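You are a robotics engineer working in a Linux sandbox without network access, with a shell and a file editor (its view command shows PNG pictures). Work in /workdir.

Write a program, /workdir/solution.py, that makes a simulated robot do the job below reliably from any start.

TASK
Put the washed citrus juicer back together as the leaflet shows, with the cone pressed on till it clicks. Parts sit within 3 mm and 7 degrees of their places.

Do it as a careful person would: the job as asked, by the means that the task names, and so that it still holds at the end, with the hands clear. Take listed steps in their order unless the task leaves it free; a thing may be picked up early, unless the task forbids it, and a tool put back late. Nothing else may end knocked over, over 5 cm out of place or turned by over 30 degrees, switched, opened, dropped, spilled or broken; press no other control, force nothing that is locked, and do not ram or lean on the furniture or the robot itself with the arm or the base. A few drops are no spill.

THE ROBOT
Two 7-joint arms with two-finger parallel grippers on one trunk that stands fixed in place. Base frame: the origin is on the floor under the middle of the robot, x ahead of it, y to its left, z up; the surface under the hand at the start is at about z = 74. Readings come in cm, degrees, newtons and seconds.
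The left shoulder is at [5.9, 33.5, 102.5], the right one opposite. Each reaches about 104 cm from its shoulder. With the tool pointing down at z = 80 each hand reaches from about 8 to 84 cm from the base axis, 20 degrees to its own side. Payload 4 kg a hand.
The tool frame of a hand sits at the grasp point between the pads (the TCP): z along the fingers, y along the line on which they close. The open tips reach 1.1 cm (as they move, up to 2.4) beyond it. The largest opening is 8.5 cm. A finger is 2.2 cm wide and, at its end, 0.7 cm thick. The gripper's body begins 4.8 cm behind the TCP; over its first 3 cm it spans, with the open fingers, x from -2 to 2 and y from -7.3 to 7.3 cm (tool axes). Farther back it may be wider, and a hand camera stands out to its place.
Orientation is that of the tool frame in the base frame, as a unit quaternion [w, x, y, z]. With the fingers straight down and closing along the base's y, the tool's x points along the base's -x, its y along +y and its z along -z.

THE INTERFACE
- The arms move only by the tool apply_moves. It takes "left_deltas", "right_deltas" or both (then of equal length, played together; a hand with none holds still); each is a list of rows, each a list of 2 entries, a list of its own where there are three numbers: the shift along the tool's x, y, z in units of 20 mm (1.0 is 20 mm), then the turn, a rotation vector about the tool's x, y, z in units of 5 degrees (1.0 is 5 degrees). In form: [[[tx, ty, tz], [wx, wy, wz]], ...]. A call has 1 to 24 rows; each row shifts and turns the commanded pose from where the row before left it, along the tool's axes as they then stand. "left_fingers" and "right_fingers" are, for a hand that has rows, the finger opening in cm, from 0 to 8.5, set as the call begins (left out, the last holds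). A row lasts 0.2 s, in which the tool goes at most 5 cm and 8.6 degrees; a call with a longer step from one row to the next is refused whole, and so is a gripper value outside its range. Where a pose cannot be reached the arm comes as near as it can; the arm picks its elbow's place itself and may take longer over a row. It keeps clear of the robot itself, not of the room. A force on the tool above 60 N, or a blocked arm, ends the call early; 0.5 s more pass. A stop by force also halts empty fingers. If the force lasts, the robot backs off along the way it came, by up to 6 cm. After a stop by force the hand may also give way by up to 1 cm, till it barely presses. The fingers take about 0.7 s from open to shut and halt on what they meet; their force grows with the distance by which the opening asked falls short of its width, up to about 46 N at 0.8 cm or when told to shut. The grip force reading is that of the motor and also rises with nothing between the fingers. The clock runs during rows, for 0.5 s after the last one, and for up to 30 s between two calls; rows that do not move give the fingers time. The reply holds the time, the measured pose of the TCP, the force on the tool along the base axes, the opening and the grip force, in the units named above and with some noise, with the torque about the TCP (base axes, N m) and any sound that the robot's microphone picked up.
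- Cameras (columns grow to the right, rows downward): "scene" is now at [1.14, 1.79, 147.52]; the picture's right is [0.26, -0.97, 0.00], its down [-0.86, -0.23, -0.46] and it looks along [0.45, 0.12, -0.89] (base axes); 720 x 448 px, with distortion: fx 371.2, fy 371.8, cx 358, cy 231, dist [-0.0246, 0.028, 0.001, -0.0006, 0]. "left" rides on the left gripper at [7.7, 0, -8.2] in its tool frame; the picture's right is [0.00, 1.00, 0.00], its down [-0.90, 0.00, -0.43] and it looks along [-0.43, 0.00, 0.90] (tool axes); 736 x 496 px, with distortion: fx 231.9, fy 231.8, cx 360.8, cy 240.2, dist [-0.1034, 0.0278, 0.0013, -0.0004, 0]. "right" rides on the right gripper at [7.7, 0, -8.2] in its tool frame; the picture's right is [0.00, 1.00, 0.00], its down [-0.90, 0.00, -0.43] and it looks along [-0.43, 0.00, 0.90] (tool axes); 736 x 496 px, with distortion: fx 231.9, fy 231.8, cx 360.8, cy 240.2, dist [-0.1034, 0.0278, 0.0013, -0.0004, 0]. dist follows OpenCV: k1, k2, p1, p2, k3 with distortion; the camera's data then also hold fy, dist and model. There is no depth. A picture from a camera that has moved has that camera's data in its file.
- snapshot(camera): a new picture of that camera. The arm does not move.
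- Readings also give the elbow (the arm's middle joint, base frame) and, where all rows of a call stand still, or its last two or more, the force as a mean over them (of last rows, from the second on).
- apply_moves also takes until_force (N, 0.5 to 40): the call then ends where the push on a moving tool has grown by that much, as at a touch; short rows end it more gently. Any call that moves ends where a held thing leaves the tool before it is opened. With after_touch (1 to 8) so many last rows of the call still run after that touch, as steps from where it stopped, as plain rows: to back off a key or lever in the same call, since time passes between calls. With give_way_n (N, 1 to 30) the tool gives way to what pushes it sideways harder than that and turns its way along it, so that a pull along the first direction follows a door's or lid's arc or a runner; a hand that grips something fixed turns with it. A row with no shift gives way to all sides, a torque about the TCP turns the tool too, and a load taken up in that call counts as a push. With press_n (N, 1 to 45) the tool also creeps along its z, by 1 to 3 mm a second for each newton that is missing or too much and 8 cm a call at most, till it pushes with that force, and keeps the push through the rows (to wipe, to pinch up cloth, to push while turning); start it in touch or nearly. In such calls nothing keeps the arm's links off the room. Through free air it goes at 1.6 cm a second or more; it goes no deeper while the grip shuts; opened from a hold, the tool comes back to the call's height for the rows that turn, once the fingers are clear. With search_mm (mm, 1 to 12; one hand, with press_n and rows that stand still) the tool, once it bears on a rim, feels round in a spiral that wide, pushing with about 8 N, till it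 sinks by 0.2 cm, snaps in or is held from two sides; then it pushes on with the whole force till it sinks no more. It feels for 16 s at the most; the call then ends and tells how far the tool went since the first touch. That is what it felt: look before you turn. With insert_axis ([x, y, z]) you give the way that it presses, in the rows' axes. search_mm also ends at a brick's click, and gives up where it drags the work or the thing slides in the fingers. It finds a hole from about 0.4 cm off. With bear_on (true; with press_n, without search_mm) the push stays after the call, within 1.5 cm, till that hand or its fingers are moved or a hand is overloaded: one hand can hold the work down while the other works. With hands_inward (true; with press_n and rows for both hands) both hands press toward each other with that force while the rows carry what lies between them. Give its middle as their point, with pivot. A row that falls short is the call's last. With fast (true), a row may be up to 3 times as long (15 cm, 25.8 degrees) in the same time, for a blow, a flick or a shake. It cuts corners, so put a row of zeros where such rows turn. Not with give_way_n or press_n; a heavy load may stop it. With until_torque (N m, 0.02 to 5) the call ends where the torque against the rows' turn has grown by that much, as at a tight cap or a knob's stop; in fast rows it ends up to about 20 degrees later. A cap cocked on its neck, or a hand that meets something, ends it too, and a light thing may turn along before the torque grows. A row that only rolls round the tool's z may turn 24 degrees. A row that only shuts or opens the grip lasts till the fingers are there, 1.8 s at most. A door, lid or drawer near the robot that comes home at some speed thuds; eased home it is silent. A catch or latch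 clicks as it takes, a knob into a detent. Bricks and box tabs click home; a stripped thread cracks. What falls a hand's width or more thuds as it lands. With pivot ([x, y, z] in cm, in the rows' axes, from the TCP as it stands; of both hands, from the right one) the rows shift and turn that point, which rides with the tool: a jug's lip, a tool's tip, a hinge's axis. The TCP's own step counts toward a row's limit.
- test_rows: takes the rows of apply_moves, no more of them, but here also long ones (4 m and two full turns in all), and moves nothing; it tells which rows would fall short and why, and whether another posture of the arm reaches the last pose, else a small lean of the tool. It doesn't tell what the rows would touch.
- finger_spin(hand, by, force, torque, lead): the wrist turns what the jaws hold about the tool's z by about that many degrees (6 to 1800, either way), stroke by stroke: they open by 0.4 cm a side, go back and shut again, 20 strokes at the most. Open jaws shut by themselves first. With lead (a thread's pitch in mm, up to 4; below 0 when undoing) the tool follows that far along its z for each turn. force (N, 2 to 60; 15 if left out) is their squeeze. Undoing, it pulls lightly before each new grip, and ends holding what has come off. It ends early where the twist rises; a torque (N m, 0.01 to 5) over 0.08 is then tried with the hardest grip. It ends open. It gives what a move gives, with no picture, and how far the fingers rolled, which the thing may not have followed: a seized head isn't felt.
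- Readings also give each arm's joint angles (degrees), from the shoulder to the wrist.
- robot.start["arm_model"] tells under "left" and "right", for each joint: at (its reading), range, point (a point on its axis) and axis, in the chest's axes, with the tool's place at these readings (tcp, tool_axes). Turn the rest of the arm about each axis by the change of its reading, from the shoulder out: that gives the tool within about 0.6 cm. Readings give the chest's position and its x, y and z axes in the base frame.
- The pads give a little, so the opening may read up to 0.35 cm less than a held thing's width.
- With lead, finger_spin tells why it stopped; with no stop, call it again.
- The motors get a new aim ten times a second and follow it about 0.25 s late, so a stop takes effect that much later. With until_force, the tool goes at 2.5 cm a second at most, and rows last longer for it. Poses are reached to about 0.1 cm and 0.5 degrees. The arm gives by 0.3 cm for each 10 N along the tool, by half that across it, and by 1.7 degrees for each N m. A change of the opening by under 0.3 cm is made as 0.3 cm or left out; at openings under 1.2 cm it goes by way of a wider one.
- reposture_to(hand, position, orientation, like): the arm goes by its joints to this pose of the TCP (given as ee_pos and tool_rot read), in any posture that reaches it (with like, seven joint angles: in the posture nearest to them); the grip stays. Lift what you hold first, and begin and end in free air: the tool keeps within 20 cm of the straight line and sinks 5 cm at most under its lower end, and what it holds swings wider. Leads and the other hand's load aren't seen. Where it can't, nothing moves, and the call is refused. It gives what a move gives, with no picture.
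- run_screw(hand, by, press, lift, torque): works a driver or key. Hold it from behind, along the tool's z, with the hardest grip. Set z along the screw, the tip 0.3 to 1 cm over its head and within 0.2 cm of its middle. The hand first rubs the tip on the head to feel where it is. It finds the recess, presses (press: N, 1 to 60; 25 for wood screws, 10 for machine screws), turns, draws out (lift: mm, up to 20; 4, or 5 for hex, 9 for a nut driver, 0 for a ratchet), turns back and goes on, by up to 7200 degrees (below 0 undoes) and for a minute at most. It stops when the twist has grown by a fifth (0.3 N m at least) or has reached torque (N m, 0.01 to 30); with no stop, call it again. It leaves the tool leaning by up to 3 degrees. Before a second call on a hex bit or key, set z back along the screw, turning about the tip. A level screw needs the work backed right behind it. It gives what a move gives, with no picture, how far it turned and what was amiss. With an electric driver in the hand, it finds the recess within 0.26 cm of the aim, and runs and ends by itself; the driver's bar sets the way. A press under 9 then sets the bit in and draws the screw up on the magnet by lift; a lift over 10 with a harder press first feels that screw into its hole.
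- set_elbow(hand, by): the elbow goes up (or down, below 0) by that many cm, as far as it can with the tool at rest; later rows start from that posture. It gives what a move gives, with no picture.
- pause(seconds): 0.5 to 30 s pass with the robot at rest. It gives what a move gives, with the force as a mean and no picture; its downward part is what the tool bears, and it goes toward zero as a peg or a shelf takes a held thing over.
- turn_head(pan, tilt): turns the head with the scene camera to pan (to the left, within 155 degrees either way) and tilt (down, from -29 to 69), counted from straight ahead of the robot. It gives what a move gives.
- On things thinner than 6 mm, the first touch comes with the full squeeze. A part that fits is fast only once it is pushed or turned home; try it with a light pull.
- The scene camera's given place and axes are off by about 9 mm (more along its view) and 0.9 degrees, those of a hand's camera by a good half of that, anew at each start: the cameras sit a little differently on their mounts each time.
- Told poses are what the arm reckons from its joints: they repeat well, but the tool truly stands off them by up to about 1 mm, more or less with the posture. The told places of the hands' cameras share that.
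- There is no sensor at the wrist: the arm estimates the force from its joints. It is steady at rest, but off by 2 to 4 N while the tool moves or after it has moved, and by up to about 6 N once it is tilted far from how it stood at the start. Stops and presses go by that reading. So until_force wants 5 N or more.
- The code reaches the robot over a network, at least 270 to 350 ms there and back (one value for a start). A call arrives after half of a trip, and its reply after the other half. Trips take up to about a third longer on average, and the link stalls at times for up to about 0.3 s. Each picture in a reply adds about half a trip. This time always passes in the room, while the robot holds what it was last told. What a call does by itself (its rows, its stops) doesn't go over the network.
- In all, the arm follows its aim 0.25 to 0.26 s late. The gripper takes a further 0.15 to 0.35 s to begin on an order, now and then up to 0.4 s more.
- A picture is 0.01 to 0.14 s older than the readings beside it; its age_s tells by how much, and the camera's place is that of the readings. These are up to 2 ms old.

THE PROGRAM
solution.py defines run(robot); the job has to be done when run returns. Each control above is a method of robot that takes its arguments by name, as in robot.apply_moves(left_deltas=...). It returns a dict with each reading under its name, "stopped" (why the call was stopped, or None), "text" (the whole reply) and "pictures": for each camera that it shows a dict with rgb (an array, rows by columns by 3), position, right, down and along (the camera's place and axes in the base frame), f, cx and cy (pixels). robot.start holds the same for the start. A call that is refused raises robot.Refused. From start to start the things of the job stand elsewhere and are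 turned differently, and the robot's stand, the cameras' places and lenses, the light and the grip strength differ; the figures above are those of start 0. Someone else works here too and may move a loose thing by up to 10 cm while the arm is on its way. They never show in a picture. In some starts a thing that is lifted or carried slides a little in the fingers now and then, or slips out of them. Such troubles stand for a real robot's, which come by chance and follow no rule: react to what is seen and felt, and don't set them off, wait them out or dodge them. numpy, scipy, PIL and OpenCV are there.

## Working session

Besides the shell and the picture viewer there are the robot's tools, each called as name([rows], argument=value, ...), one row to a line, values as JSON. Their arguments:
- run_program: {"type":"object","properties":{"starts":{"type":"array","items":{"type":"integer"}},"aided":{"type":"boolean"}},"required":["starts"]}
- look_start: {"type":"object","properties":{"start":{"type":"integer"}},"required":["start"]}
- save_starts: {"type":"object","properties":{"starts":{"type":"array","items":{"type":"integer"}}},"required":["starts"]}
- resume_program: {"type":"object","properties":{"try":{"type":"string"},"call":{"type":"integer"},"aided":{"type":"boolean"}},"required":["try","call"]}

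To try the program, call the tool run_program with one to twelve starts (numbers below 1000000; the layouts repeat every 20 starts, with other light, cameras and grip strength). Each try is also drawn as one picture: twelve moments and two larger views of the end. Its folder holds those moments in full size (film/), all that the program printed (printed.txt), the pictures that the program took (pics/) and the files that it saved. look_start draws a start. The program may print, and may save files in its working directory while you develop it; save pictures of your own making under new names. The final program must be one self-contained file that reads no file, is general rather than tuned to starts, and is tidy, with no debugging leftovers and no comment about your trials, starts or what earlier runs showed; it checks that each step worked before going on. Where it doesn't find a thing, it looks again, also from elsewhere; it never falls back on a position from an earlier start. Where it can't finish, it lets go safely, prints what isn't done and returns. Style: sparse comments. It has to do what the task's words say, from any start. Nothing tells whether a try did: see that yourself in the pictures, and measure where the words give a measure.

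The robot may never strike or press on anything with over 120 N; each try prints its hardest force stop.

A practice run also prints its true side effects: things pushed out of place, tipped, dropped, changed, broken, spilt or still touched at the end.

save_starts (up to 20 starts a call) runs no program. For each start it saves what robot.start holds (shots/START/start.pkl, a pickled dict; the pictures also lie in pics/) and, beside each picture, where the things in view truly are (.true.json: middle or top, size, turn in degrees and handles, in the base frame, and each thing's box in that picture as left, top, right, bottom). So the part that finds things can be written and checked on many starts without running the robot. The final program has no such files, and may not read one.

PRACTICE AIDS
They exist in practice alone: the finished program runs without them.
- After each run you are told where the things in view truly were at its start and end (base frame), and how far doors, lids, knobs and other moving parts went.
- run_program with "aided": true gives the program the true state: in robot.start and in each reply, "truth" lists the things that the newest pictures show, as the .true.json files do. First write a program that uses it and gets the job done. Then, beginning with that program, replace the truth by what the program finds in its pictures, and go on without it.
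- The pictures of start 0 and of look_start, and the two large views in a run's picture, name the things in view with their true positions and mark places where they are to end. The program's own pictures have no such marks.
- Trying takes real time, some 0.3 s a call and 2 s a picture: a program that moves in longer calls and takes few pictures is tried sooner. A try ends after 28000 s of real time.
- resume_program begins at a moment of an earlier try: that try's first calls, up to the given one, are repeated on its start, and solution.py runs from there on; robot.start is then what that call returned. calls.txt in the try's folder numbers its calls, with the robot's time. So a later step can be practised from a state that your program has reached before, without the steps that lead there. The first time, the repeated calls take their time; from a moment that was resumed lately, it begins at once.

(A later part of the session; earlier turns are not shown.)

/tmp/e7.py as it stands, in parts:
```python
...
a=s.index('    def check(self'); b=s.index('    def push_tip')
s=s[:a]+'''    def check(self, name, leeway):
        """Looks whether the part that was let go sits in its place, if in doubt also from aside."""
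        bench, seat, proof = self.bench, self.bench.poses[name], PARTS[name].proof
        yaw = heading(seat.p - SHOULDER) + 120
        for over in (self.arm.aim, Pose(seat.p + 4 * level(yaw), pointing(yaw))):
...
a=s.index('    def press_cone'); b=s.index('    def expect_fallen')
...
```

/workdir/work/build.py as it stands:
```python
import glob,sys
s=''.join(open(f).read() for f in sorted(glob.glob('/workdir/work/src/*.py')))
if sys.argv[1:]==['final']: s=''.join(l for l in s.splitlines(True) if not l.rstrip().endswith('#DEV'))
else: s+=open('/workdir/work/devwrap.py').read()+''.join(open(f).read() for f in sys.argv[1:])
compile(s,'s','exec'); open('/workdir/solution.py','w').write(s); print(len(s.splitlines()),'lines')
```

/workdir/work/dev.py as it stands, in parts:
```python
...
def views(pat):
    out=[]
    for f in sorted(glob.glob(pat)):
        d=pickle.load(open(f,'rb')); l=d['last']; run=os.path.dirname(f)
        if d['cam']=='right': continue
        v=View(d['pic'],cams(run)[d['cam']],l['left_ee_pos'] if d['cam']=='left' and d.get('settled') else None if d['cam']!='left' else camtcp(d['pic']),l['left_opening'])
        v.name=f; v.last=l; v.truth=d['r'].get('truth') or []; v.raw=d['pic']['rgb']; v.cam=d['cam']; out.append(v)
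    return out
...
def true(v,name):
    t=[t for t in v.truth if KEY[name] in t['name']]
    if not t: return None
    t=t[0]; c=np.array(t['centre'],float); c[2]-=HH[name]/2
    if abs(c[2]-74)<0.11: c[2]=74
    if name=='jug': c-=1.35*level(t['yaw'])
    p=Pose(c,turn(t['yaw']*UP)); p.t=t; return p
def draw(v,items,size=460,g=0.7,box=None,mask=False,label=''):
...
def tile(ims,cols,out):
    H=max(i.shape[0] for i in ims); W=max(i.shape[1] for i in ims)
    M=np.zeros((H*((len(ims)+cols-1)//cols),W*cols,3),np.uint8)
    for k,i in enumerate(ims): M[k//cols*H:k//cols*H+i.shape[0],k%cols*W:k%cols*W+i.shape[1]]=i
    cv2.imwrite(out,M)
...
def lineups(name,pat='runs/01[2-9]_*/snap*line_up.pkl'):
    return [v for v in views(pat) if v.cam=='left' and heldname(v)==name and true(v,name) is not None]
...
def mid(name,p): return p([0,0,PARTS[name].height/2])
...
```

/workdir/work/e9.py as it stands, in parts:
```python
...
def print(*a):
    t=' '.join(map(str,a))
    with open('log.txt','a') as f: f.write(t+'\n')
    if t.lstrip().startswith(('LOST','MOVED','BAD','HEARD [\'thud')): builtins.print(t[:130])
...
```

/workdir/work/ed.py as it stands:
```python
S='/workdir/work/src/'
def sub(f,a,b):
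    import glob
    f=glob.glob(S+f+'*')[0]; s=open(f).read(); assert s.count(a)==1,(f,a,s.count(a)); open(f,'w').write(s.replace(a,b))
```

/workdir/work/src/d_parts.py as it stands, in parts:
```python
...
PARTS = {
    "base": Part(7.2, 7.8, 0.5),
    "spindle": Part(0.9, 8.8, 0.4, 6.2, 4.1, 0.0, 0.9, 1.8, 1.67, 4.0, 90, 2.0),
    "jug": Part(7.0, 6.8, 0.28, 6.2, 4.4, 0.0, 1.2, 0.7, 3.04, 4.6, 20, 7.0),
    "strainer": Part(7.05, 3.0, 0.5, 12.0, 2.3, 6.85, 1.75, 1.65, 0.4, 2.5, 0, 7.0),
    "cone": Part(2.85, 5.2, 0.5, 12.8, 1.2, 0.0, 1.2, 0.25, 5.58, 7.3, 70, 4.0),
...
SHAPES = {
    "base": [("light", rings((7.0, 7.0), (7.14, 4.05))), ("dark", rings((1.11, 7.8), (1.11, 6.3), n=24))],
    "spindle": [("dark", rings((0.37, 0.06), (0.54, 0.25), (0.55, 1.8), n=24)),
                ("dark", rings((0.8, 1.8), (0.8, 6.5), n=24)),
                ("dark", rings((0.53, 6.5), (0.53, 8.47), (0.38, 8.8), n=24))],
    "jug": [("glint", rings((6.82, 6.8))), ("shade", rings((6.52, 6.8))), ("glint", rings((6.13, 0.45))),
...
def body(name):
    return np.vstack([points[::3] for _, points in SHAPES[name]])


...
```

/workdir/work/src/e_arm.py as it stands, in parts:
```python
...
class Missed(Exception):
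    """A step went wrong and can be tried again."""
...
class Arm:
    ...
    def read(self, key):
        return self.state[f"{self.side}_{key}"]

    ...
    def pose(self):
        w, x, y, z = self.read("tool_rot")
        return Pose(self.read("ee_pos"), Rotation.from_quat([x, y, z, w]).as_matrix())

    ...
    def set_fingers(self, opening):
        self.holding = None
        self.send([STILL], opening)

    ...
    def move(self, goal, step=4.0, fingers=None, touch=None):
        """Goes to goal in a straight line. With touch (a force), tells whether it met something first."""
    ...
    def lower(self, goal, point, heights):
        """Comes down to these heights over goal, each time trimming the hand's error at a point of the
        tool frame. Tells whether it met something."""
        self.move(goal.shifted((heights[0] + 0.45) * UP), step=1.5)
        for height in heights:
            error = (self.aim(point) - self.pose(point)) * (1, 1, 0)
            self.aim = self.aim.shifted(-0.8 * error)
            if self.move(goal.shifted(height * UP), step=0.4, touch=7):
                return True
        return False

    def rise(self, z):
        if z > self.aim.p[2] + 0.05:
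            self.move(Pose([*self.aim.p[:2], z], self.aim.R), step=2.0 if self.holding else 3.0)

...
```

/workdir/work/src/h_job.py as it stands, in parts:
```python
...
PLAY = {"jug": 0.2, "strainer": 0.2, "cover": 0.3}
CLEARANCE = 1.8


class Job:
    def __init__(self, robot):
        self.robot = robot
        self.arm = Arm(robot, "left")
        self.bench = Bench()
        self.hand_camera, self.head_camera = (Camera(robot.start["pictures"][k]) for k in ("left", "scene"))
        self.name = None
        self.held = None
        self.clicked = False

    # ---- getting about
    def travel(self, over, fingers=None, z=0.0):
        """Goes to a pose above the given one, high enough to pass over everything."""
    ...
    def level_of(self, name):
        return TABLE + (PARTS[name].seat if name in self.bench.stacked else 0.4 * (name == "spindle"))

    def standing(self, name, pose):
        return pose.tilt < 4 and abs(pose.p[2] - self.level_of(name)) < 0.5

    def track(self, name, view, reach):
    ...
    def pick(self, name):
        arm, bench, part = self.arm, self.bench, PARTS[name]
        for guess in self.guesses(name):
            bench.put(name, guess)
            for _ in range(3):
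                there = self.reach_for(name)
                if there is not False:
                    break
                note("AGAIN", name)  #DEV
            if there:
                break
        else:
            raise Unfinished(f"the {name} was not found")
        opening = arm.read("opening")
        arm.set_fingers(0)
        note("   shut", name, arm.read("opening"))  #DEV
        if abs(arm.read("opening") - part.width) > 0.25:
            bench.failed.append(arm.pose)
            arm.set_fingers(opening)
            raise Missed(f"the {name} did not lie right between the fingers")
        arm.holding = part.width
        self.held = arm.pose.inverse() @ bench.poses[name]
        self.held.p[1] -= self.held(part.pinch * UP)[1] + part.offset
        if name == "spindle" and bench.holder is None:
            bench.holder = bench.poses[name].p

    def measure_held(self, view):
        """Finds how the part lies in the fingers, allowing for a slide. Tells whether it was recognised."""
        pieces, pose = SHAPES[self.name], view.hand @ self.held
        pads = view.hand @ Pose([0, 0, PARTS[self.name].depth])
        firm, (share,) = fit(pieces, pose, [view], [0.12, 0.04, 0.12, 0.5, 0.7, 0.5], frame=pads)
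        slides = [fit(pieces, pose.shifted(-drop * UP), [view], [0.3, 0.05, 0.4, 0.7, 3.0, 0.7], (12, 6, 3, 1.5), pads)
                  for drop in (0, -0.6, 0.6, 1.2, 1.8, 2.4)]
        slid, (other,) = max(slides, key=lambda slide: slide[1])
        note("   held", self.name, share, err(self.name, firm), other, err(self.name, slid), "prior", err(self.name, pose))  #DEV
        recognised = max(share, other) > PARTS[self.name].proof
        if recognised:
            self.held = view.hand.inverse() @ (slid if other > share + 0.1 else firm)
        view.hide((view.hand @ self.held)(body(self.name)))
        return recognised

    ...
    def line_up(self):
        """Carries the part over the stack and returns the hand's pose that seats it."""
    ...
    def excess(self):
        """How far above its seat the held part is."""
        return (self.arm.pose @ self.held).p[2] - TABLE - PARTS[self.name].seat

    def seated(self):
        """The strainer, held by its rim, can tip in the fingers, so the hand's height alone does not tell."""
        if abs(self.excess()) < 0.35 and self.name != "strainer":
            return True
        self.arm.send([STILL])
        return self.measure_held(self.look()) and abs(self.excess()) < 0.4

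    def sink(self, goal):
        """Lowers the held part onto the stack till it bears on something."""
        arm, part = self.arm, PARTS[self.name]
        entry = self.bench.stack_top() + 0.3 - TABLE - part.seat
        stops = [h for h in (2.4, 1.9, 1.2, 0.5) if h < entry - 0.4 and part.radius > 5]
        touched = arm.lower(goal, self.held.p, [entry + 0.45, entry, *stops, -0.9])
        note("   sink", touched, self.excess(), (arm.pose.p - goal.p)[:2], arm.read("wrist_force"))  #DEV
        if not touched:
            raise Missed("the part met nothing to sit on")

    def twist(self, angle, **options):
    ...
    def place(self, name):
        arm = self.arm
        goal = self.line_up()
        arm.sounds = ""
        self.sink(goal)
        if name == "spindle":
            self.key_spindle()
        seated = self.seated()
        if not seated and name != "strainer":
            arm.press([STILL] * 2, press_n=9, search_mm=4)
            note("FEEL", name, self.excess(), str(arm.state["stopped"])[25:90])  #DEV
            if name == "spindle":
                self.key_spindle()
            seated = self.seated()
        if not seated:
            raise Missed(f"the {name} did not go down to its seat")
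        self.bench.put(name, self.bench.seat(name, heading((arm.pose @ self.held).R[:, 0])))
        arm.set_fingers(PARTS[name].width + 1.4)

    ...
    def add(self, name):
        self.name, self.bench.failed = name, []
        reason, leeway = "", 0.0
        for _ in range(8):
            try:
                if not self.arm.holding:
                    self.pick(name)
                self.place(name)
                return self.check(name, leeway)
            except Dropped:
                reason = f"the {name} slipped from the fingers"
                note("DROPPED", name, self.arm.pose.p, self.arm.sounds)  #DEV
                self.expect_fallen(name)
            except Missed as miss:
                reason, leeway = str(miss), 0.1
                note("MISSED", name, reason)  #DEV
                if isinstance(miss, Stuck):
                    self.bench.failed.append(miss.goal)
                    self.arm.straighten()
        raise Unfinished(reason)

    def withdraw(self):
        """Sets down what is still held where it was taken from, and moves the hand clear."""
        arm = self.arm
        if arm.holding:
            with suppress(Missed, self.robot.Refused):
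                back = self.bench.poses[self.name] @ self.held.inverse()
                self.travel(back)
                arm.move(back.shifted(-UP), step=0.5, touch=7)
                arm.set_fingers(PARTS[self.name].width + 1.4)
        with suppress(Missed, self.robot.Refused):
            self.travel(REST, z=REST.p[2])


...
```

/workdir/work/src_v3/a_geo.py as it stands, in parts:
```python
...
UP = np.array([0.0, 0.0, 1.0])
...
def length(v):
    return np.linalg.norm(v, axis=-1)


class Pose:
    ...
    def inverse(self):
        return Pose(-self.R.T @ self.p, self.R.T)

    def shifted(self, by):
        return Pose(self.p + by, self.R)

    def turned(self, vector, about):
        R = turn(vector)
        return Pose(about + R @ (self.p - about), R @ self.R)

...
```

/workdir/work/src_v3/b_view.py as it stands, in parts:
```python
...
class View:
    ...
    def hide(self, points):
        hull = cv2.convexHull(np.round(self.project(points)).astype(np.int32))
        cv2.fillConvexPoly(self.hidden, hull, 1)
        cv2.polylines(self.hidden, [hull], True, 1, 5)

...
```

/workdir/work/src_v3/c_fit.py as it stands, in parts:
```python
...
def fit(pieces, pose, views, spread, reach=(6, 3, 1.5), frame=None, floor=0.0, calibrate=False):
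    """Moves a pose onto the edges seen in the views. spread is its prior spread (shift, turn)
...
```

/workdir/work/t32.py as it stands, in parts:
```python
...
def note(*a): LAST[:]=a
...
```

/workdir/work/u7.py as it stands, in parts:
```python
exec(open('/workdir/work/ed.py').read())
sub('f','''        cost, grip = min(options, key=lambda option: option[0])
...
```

View /workdir/runs/031_start86/film.png

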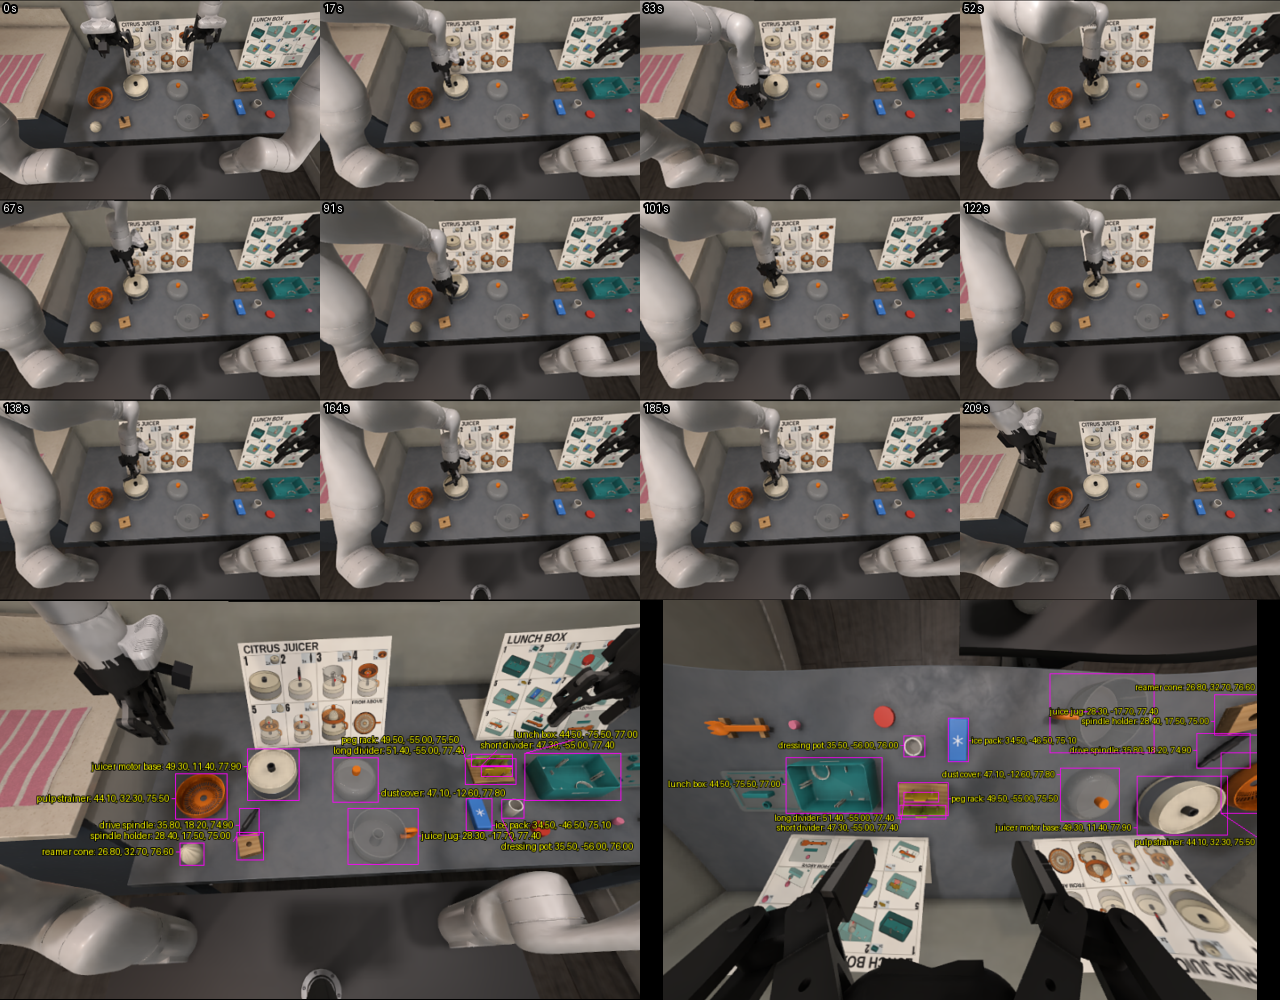

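```bash
cd /workdir; for n in spindle jug strainer cone cover; do echo $n; grep -h "held $n" runs/02[1-9]*/log.txt runs/03*/log.txt | awk '{a=$5; b=$9; m=(a>b)?a:b; print m}' | sort -n | tr '\n' ' ' | cut -c1-420; echo; done
cat > work/t36.py <<'EOF'
exec(open('/workdir/work/dev.py').read())
ims=[]
for k in ('17_line_up','18_seated','19_seated','20_line_up'):
    v=views(f'runs/031_start86/snap_{k}.pkl')[0]
    t=[t for t in v.truth if 'drive' in t['name']][0]; print(t, v.hand.p, v.last['left_opening'])
    ims.append(draw(v,[],size=480,box=(368,250,130),mask=True))
tile(ims,2,'work/a.png')
EOF
python work/t36.py
```

```text
spindle
0.22 0.41 0.46 0.47 0.48 0.48 0.49 0.53 0.55 0.57 0.60 0.62 0.62 0.64 0.64 0.65 0.65 0.69 0.70 0.71 0.71 0.72 0.72 0.73 0.74 0.74 0.75 0.78 0.78 0.79 0.80 0.81 0.81 0.83 0.83 0.84 0.84 0.84 0.84 0.84 0.86 0.86 0.87 0.87 0.90 0.90 0.93 

jug
0.43 0.46 0.50 0.57 0.57 0.61 0.63 0.64 0.64 0.64 0.64 0.65 0.65 0.65 0.66 0.67 0.67 0.67 0.67 0.67 0.67 0.68 0.68 0.68 0.69 0.69 0.70 0.70 0.70 0.70 0.71 0.71 0.71 0.71 0.71 0.72 0.76 0.77 

strainer
0.68 0.69 0.69 0.71 0.73 0.74 0.74 0.74 0.74 0.74 0.74 0.75 0.75 0.76 0.76 0.76 0.77 0.77 0.77 0.77 0.77 0.78 0.78 0.78 0.78 0.78 0.79 0.79 0.79 0.79 0.79 0.79 0.80 0.80 0.81 0.81 0.81 0.81 0.82 0.82 0.82 0.83 0.83 0.83 0.83 0.83 0.84 0.84 0.85 0.85 0.85 0.85 0.86 0.86 0.87 0.87 0.88 0.88 0.89 0.90 0.90 0.90 0.95 

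cone
0.52 0.65 0.66 0.69 0.70 0.71 0.71 0.72 0.72 0.73 0.74 0.75 0.75 0.76 0.76 0.76 0.76 0.76 0.77 0.77 0.77 0.77 0.79 0.79 0.80 0.80 0.80 0.81 0.81 0.82 0.82 0.82 0.83 0.83 0.84 0.85 0.85 0.85 0.86 0.87 0.88 

cover
0.59 0.59 0.59 0.60 0.60 0.60 0.61 0.62 0.62 0.62 0.62 0.63 0.63 0.65 0.65 0.66 0.66 0.67 0.67 0.68 0.68 0.68 0.70 0.73 0.73 0.73 0.74 0.76 0.76 0.76 0.77 0.78 0.79 0.81 0.83 0.86 

{'name': 'drive spindle', 'centre': [47.2, 12.2, 84.6], 'size': [1.7, 1.7, 8.8], 'yaw': -99.0, 'tilt': 1, 'foot_top_z': [80.2, 89.0]} [47.36 12.11 88.43] 1.67
{'name': 'drive spindle', 'centre': [48.9, 11.6, 83.1], 'size': [1.7, 1.7, 8.8], 'yaw': -154.0, 'tilt': 60, 'foot_top_z': [80.1, 86.2]} [49.45 10.05 86.03] 1.67
{'name': 'drive spindle', 'centre': [49.0, 11.5, 82.6], 'size': [1.7, 1.7, 8.8], 'yaw': -155.0, 'tilt': 90, 'foot_top_z': [81.6, 83.6]} [49.78  9.84 84.63] 1.67
{'name': 'drive spindle', 'centre': [47.4, 14.6, 88.0], 'size': [1.7, 1.7, 8.8], 'yaw': -150.0, 'tilt': 91, 'foot_top_z': [86.9, 89.1]} [48.44 12.98 89.92] 1.67
```

View /workdir/work/a.png

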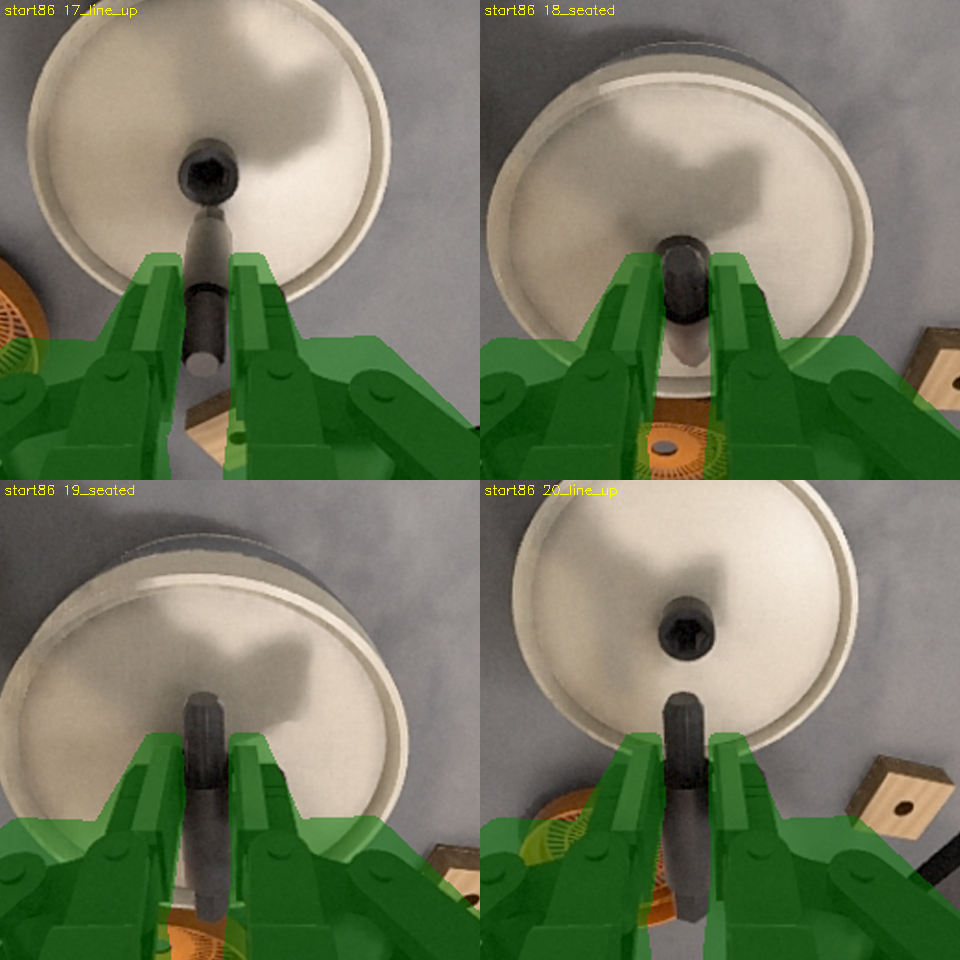

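```bash
cd /workdir; cat > work/t37.py <<'EOF'
exec(open('/workdir/work/dev.py').read())
import time
name='spindle'; P=PARTS[name]
V=lineups(name,'runs/0[23][0-9]_*/snap*line_up.pkl')+views('runs/031_start86/snap*seated.pkl')
print(len(V))
for v in V:
    t=[t for t in v.truth if 'drive' in t['name']][0]; c=np.array(t['centre'])
    lean=v.hand.R[:,2]
    # nominal: upright, pinch at pads
    pads=v.hand@Pose([0,0,P.depth]); pose=Pose(pads.p-P.pinch*UP)
    pieces=SHAPES[name]
    firm,(share,)=fit(pieces,pose,[v],[0.12,0.04,0.12,0.5,0.7,0.5],frame=pads)
    t0=time.time()
    def best(starts):
        r=[fit(pieces,s,[v],[0.3,0.05,0.4,0.7,3.0,0.7],(12,6,3,1.5),pads) for s in starts]
        p,(s,)=max(r,key=lambda r:r[1]); return '%.2f e%.2f t%3.0f'%(s,length(mid(name,p)-c),p.tilt)
    a=best([pose.shifted(-d*UP) for d in np.arange(-0.6,2.5,0.6)])
    b=best([pose.shifted(-d*UP) for d in np.arange(-0.6,5.5,0.6)])
    d=best([pose.shifted(-d*UP).turned(s*pads.R[:,1],pads.p) for d in (0,1,2,3) for s in range(-90,91,15) if s])
    print(v.name[5:-4].ljust(32),'true slide %.1f t%2d'%(length(mid(name,pose)-c),t['tilt']),'| firm %.2f |'%share,a,'|',b,'|',d,'%.1fs'%(time.time()-t0))
EOF
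python work/t37.py
```

```text
49
020_start50/snap_27_line_up      true slide 0.9 t 1 | firm 0.35 | 0.86 e0.12 t  2 | 0.86 e0.12 t  2 | 0.48 e3.89 t 14 1.5s
020_start51/snap_22_line_up      true slide 0.2 t 1 | firm 0.89 | 0.93 e0.10 t  1 | 0.93 e0.10 t  1 | 0.51 e0.61 t 12 1.5s
020_start55/snap_19_line_up      true slide 1.1 t 0 | firm 0.04 | 0.20 e0.74 t  1 | 0.48 e4.96 t  3 | 0.70 e1.23 t 17 1.4s
020_start59/snap_22_line_up      true slide 0.3 t 0 | firm 0.86 | 0.82 e0.11 t  1 | 0.82 e0.11 t  1 | 0.80 e0.19 t  3 1.6s
021_start60/snap_16_line_up      true slide 0.4 t 0 | firm 0.56 | 0.76 e0.13 t  1 | 0.76 e0.13 t  1 | 0.67 e0.69 t  8 1.6s
021_start61/snap_09_line_up      true slide 0.4 t 0 | firm 0.65 | 0.71 e0.20 t  1 | 0.71 e0.20 t  1 | 0.82 e0.73 t 10 1.6s
021_start62/snap_09_line_up      true slide 0.2 t 0 | firm 0.73 | 0.77 e0.18 t  0 | 0.77 e0.18 t  0 | 0.72 e0.05 t  5 1.6s
021_start63/snap_09_line_up      true slide 0.1 t 0 | firm 0.69 | 0.71 e0.13 t  2 | 0.71 e0.13 t  2 | 0.68 e0.26 t  4 1.6s
021_start64/snap_09_line_up      true slide 0.3 t 1 | firm 0.59 | 0.82 e0.41 t  7 | 0.82 e0.41 t  7 | 0.80 e0.48 t 10 1.6s
021_start65/snap_09_line_up      true slide 0.1 t 0 | firm 0.92 | 0.93 e0.23 t  2 | 0.93 e0.23 t  2 | 0.68 e0.12 t  7 1.5s
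021_start66/snap_09_line_up      true slide 0.2 t 0 | firm 0.68 | 0.73 e0.10 t  3 | 0.73 e0.10 t  3 | 0.68 e0.51 t  9 1.6s
021_start67/snap_09_line_up      true slide 0.3 t 0 | firm 0.71 | 0.80 e0.07 t  2 | 0.80 e0.07 t  2 | 0.66 e0.26 t  6 1.6s
021_start68/snap_09_line_up      true slide 0.7 t 1 | firm 0.39 | 0.58 e0.13 t  1 | 0.58 e0.13 t  1 | 0.63 e0.31 t  7 1.6s
021_start69/snap_11_line_up      true slide 0.1 t 0 | firm 0.78 | 0.75 e0.18 t  2 | 0.75 e0.18 t  2 | 0.78 e0.33 t  4 1.6s
021_start70/snap_09_line_up      true slide 0.2 t 0 | firm 0.78 | 0.83 e0.28 t  3 | 0.83 e0.28 t  3 | 0.64 e0.36 t  7 1.6s
021_start71/snap_09_line_up      true slide 0.2 t 0 | firm 0.82 | 0.85 e0.17 t  0 | 0.85 e0.17 t  0 | 0.79 e0.24 t  5 1.6s
026_start45/snap_22_line_up      true slide 1.0 t 1 | firm 0.50 | 0.63 e0.34 t  1 | 0.63 e0.34 t  1 | 0.49 e2.06 t 14 1.5s
026_start50/snap_17_line_up      true slide 1.9 t 1 | firm 0.33 | 0.74 e0.09 t  0 | 0.74 e0.09 t  0 | 0.58 e0.48 t 11 1.5s
026_start57/snap_19_line_up      true slide 2.3 t 0 | firm 0.20 | 0.44 e2.82 t  0 | 1.00 e3.23 t  2 | 1.00 e2.23 t 13 1.4s
030_start66/snap_09_line_up      true slide 0.1 t 0 | firm 0.62 | 0.63 e0.65 t  2 | 0.63 e0.65 t  2 | 0.75 e0.44 t  8 1.7s
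030_start70/snap_09_line_up      true slide 0.1 t 1 | firm 0.81 | 0.83 e0.24 t  3 | 0.83 e0.24 t  3 | 0.66 e0.27 t  6 1.6s
030_start72/snap_11_line_up      true slide 0.1 t 0 | firm 0.87 | 0.88 e0.06 t  1 | 0.88 e0.06 t  1 | 0.69 e0.26 t  6 1.5s
030_start73/snap_09_line_up      true slide 0.1 t 0 | firm 0.76 | 0.82 e0.25 t  3 | 0.82 e0.25 t  3 | 0.81 e0.34 t  5 1.6s
030_start74/snap_09_line_up      true slide 0.2 t 0 | firm 0.68 | 0.71 e0.56 t  3 | 0.71 e0.56 t  3 | 0.73 e0.62 t 10 1.5s
030_start75/snap_09_line_up      true slide 0.2 t 0 | firm 0.84 | 0.83 e0.08 t  2 | 0.83 e0.08 t  2 | 0.83 e0.14 t  4 1.6s
030_start76/snap_14_line_up      true slide 0.2 t 0 | firm 0.67 | 0.69 e0.22 t  2 | 0.69 e0.22 t  2 | 0.72 e0.37 t  7 1.5s
030_start77/snap_09_line_up      true slide 0.1 t 0 | firm 0.83 | 0.81 e0.04 t  2 | 0.81 e0.04 t  2 | 0.76 e0.10 t  4 1.6s
030_start78/snap_09_line_up      true slide 0.1 t 0 | firm 0.44 | 0.56 e0.33 t  0 | 0.56 e0.33 t  0 | 0.56 e0.53 t 12 1.5s
030_start79/snap_09_line_up      true slide 0.2 t 0 | firm 0.89 | 0.90 e0.17 t  1 | 0.90 e0.17 t  1 | 0.71 e0.45 t  9 1.6s
031_start80/snap_09_line_up      true slide 0.4 t 0 | firm 0.74 | 0.80 e0.07 t  2 | 0.80 e0.07 t  2 | 0.65 e0.50 t 11 1.6s
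031_start81/snap_09_line_up      true slide 0.1 t 0 | firm 0.71 | 0.72 e0.11 t  2 | 0.72 e0.11 t  2 | 0.70 e0.52 t  9 1.6s
031_start82/snap_15_line_up      true slide 0.1 t 0 | firm 0.74 | 0.78 e0.14 t  2 | 0.78 e0.14 t  2 | 0.75 e0.26 t  5 1.6s
031_start83/snap_09_line_up      true slide 0.2 t 0 | firm 0.85 | 0.87 e0.11 t  1 | 0.87 e0.11 t  1 | 0.74 e0.37 t  8 1.6s
031_start84/snap_09_line_up      true slide 0.3 t 0 | firm 0.68 | 0.79 e0.21 t  6 | 0.79 e0.21 t  6 | 0.82 e0.41 t  9 1.7s
031_start85/snap_09_line_up      true slide 0.1 t 0 | firm 0.90 | 0.90 e0.18 t  0 | 0.90 e0.18 t  0 | 0.67 e0.59 t 10 1.5s
031_start86/snap_17_line_up      true slide 3.2 t 1 | firm 0.11 | 0.56 e1.43 t  3 | 0.73 e0.17 t  0 | 0.52 e2.02 t 33 1.5s
031_start86/snap_20_line_up      true slide 2.3 t91 | firm 0.20 | 0.45 e1.58 t  1 | 0.45 e1.58 t  1 | 0.81 e0.21 t 91 1.5s
031_start86/snap_21_line_up      true slide 2.3 t91 | firm 0.09 | 0.42 e1.72 t  1 | 0.42 e1.72 t  1 | 0.83 e0.24 t 91 1.6s
031_start86/snap_22_line_up      true slide 2.3 t91 | firm 0.11 | 0.39 e1.72 t  0 | 0.39 e1.72 t  0 | 0.81 e0.23 t 91 1.6s
031_start86/snap_23_line_up      true slide 2.2 t91 | firm 0.11 | 0.43 e1.68 t  1 | 0.43 e1.68 t  1 | 0.81 e0.23 t 91 1.6s
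031_start86/snap_24_line_up      true slide 2.3 t91 | firm 0.13 | 0.39 e1.79 t  1 | 0.39 e1.79 t  1 | 0.60 e0.26 t 90 1.6s
031_start86/snap_25_line_up      true slide 2.3 t91 | firm 0.17 | 0.39 e1.85 t  1 | 0.40 e2.45 t  5 | 0.59 e0.35 t 90 1.6s
031_start87/snap_11_line_up      true slide 0.2 t 0 | firm 0.84 | 0.84 e0.16 t  1 | 0.84 e0.16 t  1 | 0.60 e0.42 t 10 1.5s
031_start88/snap_09_line_up      true slide 0.3 t 0 | firm 0.53 | 0.54 e0.73 t  2 | 0.54 e0.73 t  2 | 0.56 e0.79 t 11 1.6s
031_start89/snap_09_line_up      true slide 0.2 t 0 | firm 0.75 | 0.68 e0.13 t  0 | 0.68 e0.13 t  0 | 0.53 e0.37 t  6 1.6s
031_start90/snap_09_line_up      true slide 0.1 t 0 | firm 0.72 | 0.71 e0.08 t  1 | 0.71 e0.08 t  1 | 0.56 e0.06 t  6 1.6s
031_start91/snap_13_line_up      true slide 0.2 t 0 | firm 0.80 | 0.82 e0.17 t  1 | 0.82 e0.17 t  1 | 0.78 e0.19 t  4 1.6s
031_start86/snap_18_seated       true slide 2.8 t60 | firm 0.18 | 0.40 e3.06 t  1 | 0.40 e3.06 t  1 | 0.72 e2.79 t 56 1.4s
031_start86/snap_19_seated       true slide 2.3 t90 | firm 0.21 | 0.35 e1.61 t  1 | 0.42 e1.98 t  3 | 0.70 e0.44 t 94 1.6s
```

```bash
cd /workdir; cat > work/t38.py <<'EOF'
exec(open('/workdir/work/dev.py').read())
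name='spindle'; P=PARTS[name]; pieces=SHAPES[name]
V=[v for v in lineups(name,'runs/0[123][0-9]_*/snap*line_up.pkl') if true(v,name).t['tilt']<=1 and v.name[5:8]>='016']
print(len(V)); rng=np.random.default_rng(1)
def measure(v,pose,spread,drops,pen,margin):
    pads=v.hand@Pose([0,0,P.depth])
    firm,(share,)=fit(pieces,pose,[v],[0.12,0.04,0.12,0.5,0.7,0.5],frame=pads)
    r=[(fit(pieces,pose.shifted(-d*UP),[v],spread,(12,6,3,1.5),pads),d) for d in drops]
    (slid,(other,)),d=max(r,key=lambda r:r[0][1][0]-pen*abs(r[1]))
    return (slid if other>share+margin else firm) if max(share,other)>P.proof else pose
old=([0.3,0.05,0.4,0.7,3.0,0.7],(0,-.6,.6,1.2,1.8,2.4),0,.1)
var=dict(old=old,wide=(old[0],np.arange(-.6,5.5,.6),0,.1),tight=([0.15,0.05,0.4,0.5,0.7,0.5],np.arange(-.6,4.5,.6),0,.1),
  tight2=([0.15,0.05,0.4,0.5,0.7,0.5],np.arange(-.6,4.5,.6),.02,.1),mid=([0.2,0.05,0.4,0.5,1.2,0.5],np.arange(-.6,4.5,.6),.02,.1))
for s in (0,0.7,1.5,3.3):
    pri=[true(v,name).shifted(s*UP+v.hand.R@(rng.normal(size=3)*[.1,.02,.05])) for v in V]
    for k,a in var.items():
        E=[]
        for v,p in zip(V,pri):
            m=measure(v,p,*a); e=m.p-true(v,name).p; E.append([length(e[:2]),abs(e[2]),m.tilt])
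        E=np.array(E); print(s,k.ljust(7),'xy med %.2f 90%% %.2f max %.2f | z med %.2f max %.2f n>.5 %d | tilt max %.1f'%(np.median(E[:,0]),np.percentile(E[:,0],90),E[:,0].max(),np.median(E[:,1]),E[:,1].max(),(E[:,1]>.5).sum(),E[:,2].max()),[V[i].name[5:17] for i in np.flatnonzero((E[:,0]>.4)|(E[:,1]>.8))][:5])
EOF
python work/t38.py
```

```text
64
0 old     xy med 0.08 90% 0.17 max 0.55 | z med 0.05 max 0.67 n>.5 1 | tilt max 7.3 ['030_start78/']
0 wide    xy med 0.08 90% 0.17 max 0.55 | z med 0.05 max 0.67 n>.5 1 | tilt max 7.3 ['030_start78/']
0 tight   xy med 0.08 90% 0.16 max 0.22 | z med 0.05 max 0.42 n>.5 0 | tilt max 1.1 []
0 tight2  xy med 0.08 90% 0.16 max 0.22 | z med 0.05 max 0.42 n>.5 0 | tilt max 1.1 []
0 mid     xy med 0.07 90% 0.15 max 0.22 | z med 0.05 max 0.43 n>.5 0 | tilt max 2.0 []
0.7 old     xy med 0.11 90% 0.20 max 0.91 | z med 0.08 max 0.96 n>.5 4 | tilt max 7.3 ['021_start60/', '021_start66/', '030_start78/']
0.7 wide    xy med 0.11 90% 0.20 max 0.91 | z med 0.08 max 0.96 n>.5 4 | tilt max 7.3 ['021_start60/', '021_start66/', '030_start78/']
0.7 tight   xy med 0.09 90% 0.15 max 0.25 | z med 0.06 max 0.63 n>.5 2 | tilt max 1.1 []
0.7 tight2  xy med 0.09 90% 0.15 max 0.25 | z med 0.06 max 0.63 n>.5 2 | tilt max 1.1 []
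0.7 mid     xy med 0.10 90% 0.16 max 0.53 | z med 0.06 max 0.73 n>.5 3 | tilt max 2.1 ['030_start78/']
1.5 old     xy med 0.11 90% 0.23 max 0.89 | z med 0.08 max 1.12 n>.5 3 | tilt max 7.0 ['021_start60/', '030_start66/', '030_start74/', '030_start78/']
1.5 wide    xy med 0.11 90% 0.23 max 0.89 | z med 0.08 max 1.12 n>.5 3 | tilt max 7.0 ['021_start60/', '030_start66/', '030_start74/', '030_start78/']
1.5 tight   xy med 0.09 90% 0.17 max 0.29 | z med 0.08 max 0.45 n>.5 0 | tilt max 1.0 []
1.5 tight2  xy med 0.09 90% 0.17 max 0.29 | z med 0.08 max 0.45 n>.5 0 | tilt max 1.0 []
1.5 mid     xy med 0.09 90% 0.17 max 0.26 | z med 0.07 max 0.48 n>.5 0 | tilt max 2.0 []
3.3 old     xy med 0.36 90% 0.65 max 0.82 | z med 0.43 max 3.37 n>.5 24 | tilt max 7.5 ['016_start13/', '016_start13/', '016_start13/', '016_start13/', '016_start13/']
3.3 wide    xy med 0.11 90% 0.22 max 0.79 | z med 0.08 max 1.09 n>.5 2 | tilt max 7.0 ['026_start45/', '030_start78/']
3.3 tight   xy med 0.09 90% 0.15 max 0.26 | z med 0.06 max 0.39 n>.5 0 | tilt max 1.0 []
3.3 tight2  xy med 0.09 90% 0.15 max 0.26 | z med 0.06 max 0.39 n>.5 0 | tilt max 1.0 []
3.3 mid     xy med 0.10 90% 0.18 max 0.38 | z med 0.07 max 0.53 n>.5 1 | tilt max 2.0 []
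```

```bash
cd /workdir; cat > work/u8.py <<'EOF'
exec(open('/workdir/work/ed.py').read())
sub('h','''        slides = [fit(pieces, pose.shifted(-drop * UP), [view], [0.3, 0.05, 0.4, 0.7, 3.0, 0.7], (12, 6, 3, 1.5), pads)
                  for drop in (0, -0.6, 0.6, 1.2, 1.8, 2.4)]
''','''        farthest, spread = SLIDES.get(self.name, (2.5, [0.3, 0.05, 0.4, 0.7, 3.0, 0.7]))
        slides = [fit(pieces, pose.shifted(-drop * UP), [view], spread, (12, 6, 3, 1.5), pads)
                  for drop in np.arange(-0.6, farthest, 0.6)]
''')
sub('h','''CLEARANCE = 1.8
''','''SLIDES = {"spindle": (4.5, [0.15, 0.05, 0.4, 0.5, 0.7, 0.5])}   # it can slide far, but hangs straight
CLEARANCE = 1.8
''')
sub('e','''        self.move(goal.shifted((heights[0] + 0.45) * UP), step=1.5)
''','''        above = goal.shifted((heights[0] + 0.45) * UP)
        self.rise(above.p[2])
        if self.move(above, step=1.5, touch=10):
            return True
''')
sub('h','''        if not touched:
            raise Missed("the part met nothing to sit on")
''','''        if not touched or self.excess() > entry + 0.5:
            raise Missed(f"the {self.name} did not meet the stack where it should")
''')
sub('h','''        if not seated and name != "strainer":
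''','''        if not seated and name != "strainer" and self.excess() > 0:
''')
sub('h','''        return pose.tilt < 4 and abs(pose.p[2] - self.level_of(name)) < 0.5
''','''        return pose.tilt < 4 and abs(pose.p[2] - self.level_of(name)) < (0.25 if name == "spindle" else 0.5)
''')
sub('h','''        self.held = None
        self.clicked''','''        self.held = None
        self.taken = None
        self.clicked''')
sub('h','''        arm.holding = part.width
''','''        arm.holding, self.taken = part.width, arm.pose
''')
sub('h','''    def measure_held(self, view):''','''    def put_back(self):
        """Sets the held part down where it was taken from."""
        self.travel(self.taken)
        self.arm.move(self.taken.shifted(-UP), step=0.5, touch=7)
        self.arm.set_fingers(PARTS[self.name].width + 1.4)

    def measure_held(self, view):''')
sub('h','''        reason, leeway = "", 0.0
        for _ in range(8):
            try:
                if not self.arm.holding:
                    self.pick(name)
                self.place(name)
''','''        reason, leeway, tries = "", 0.0, 0
        for _ in range(10):
            try:
                if self.arm.holding and tries >= 2:
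                    note("REGRIP", name)  #DEV
                    self.put_back()
                if not self.arm.holding:
                    tries = 0
                    self.pick(name)
                tries += 1
                self.place(name)
''')
sub('h','''        """Sets down what is still held where it was taken from, and moves the hand clear."""
        arm = self.arm
        if arm.holding:
            with suppress(Missed, self.robot.Refused):
                back = self.bench.poses[self.name] @ self.held.inverse()
                self.travel(back)
                arm.move(back.shifted(-UP), step=0.5, touch=7)
                arm.set_fingers(PARTS[self.name].width + 1.4)
''','''        """Sets down what is still held and moves the hand clear."""
        if self.arm.holding:
            with suppress(Missed, self.robot.Refused):
                self.put_back()
''')
EOF
python work/u8.py
cat > work/x5.py <<'EOF'

# sabotage: first grip of some parts has a wrong in-hand model that pictures do not mend
_pick = Job.pick; _measure = Job.measure_held; GRIPS = {}
def victims(job):
    k = int(round(job.bench.poses['base'].p[0]))
    return [('spindle', 'cone'), ('jug', 'cover'), ('strainer', 'spindle')][k % 3] if k != 49 else ()
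def pick(job, name):
    _pick(job, name); GRIPS[name] = GRIPS.get(name, 0) + 1
    if GRIPS[name] == 1 and name in victims(job):
        job.held = job.held.shifted([0.9, 0, 0]); note('SABOTAGE', name)
def measure_held(job, view):
    if GRIPS[job.name] == 1 and job.name in victims(job):
        view.hide((view.hand @ job.held)(body(job.name))); return False
    return _measure(job, view)
Job.pick = pick; Job.measure_held = measure_held
EOF
python work/build.py work/x5.py
```

```text
1298 lines
```

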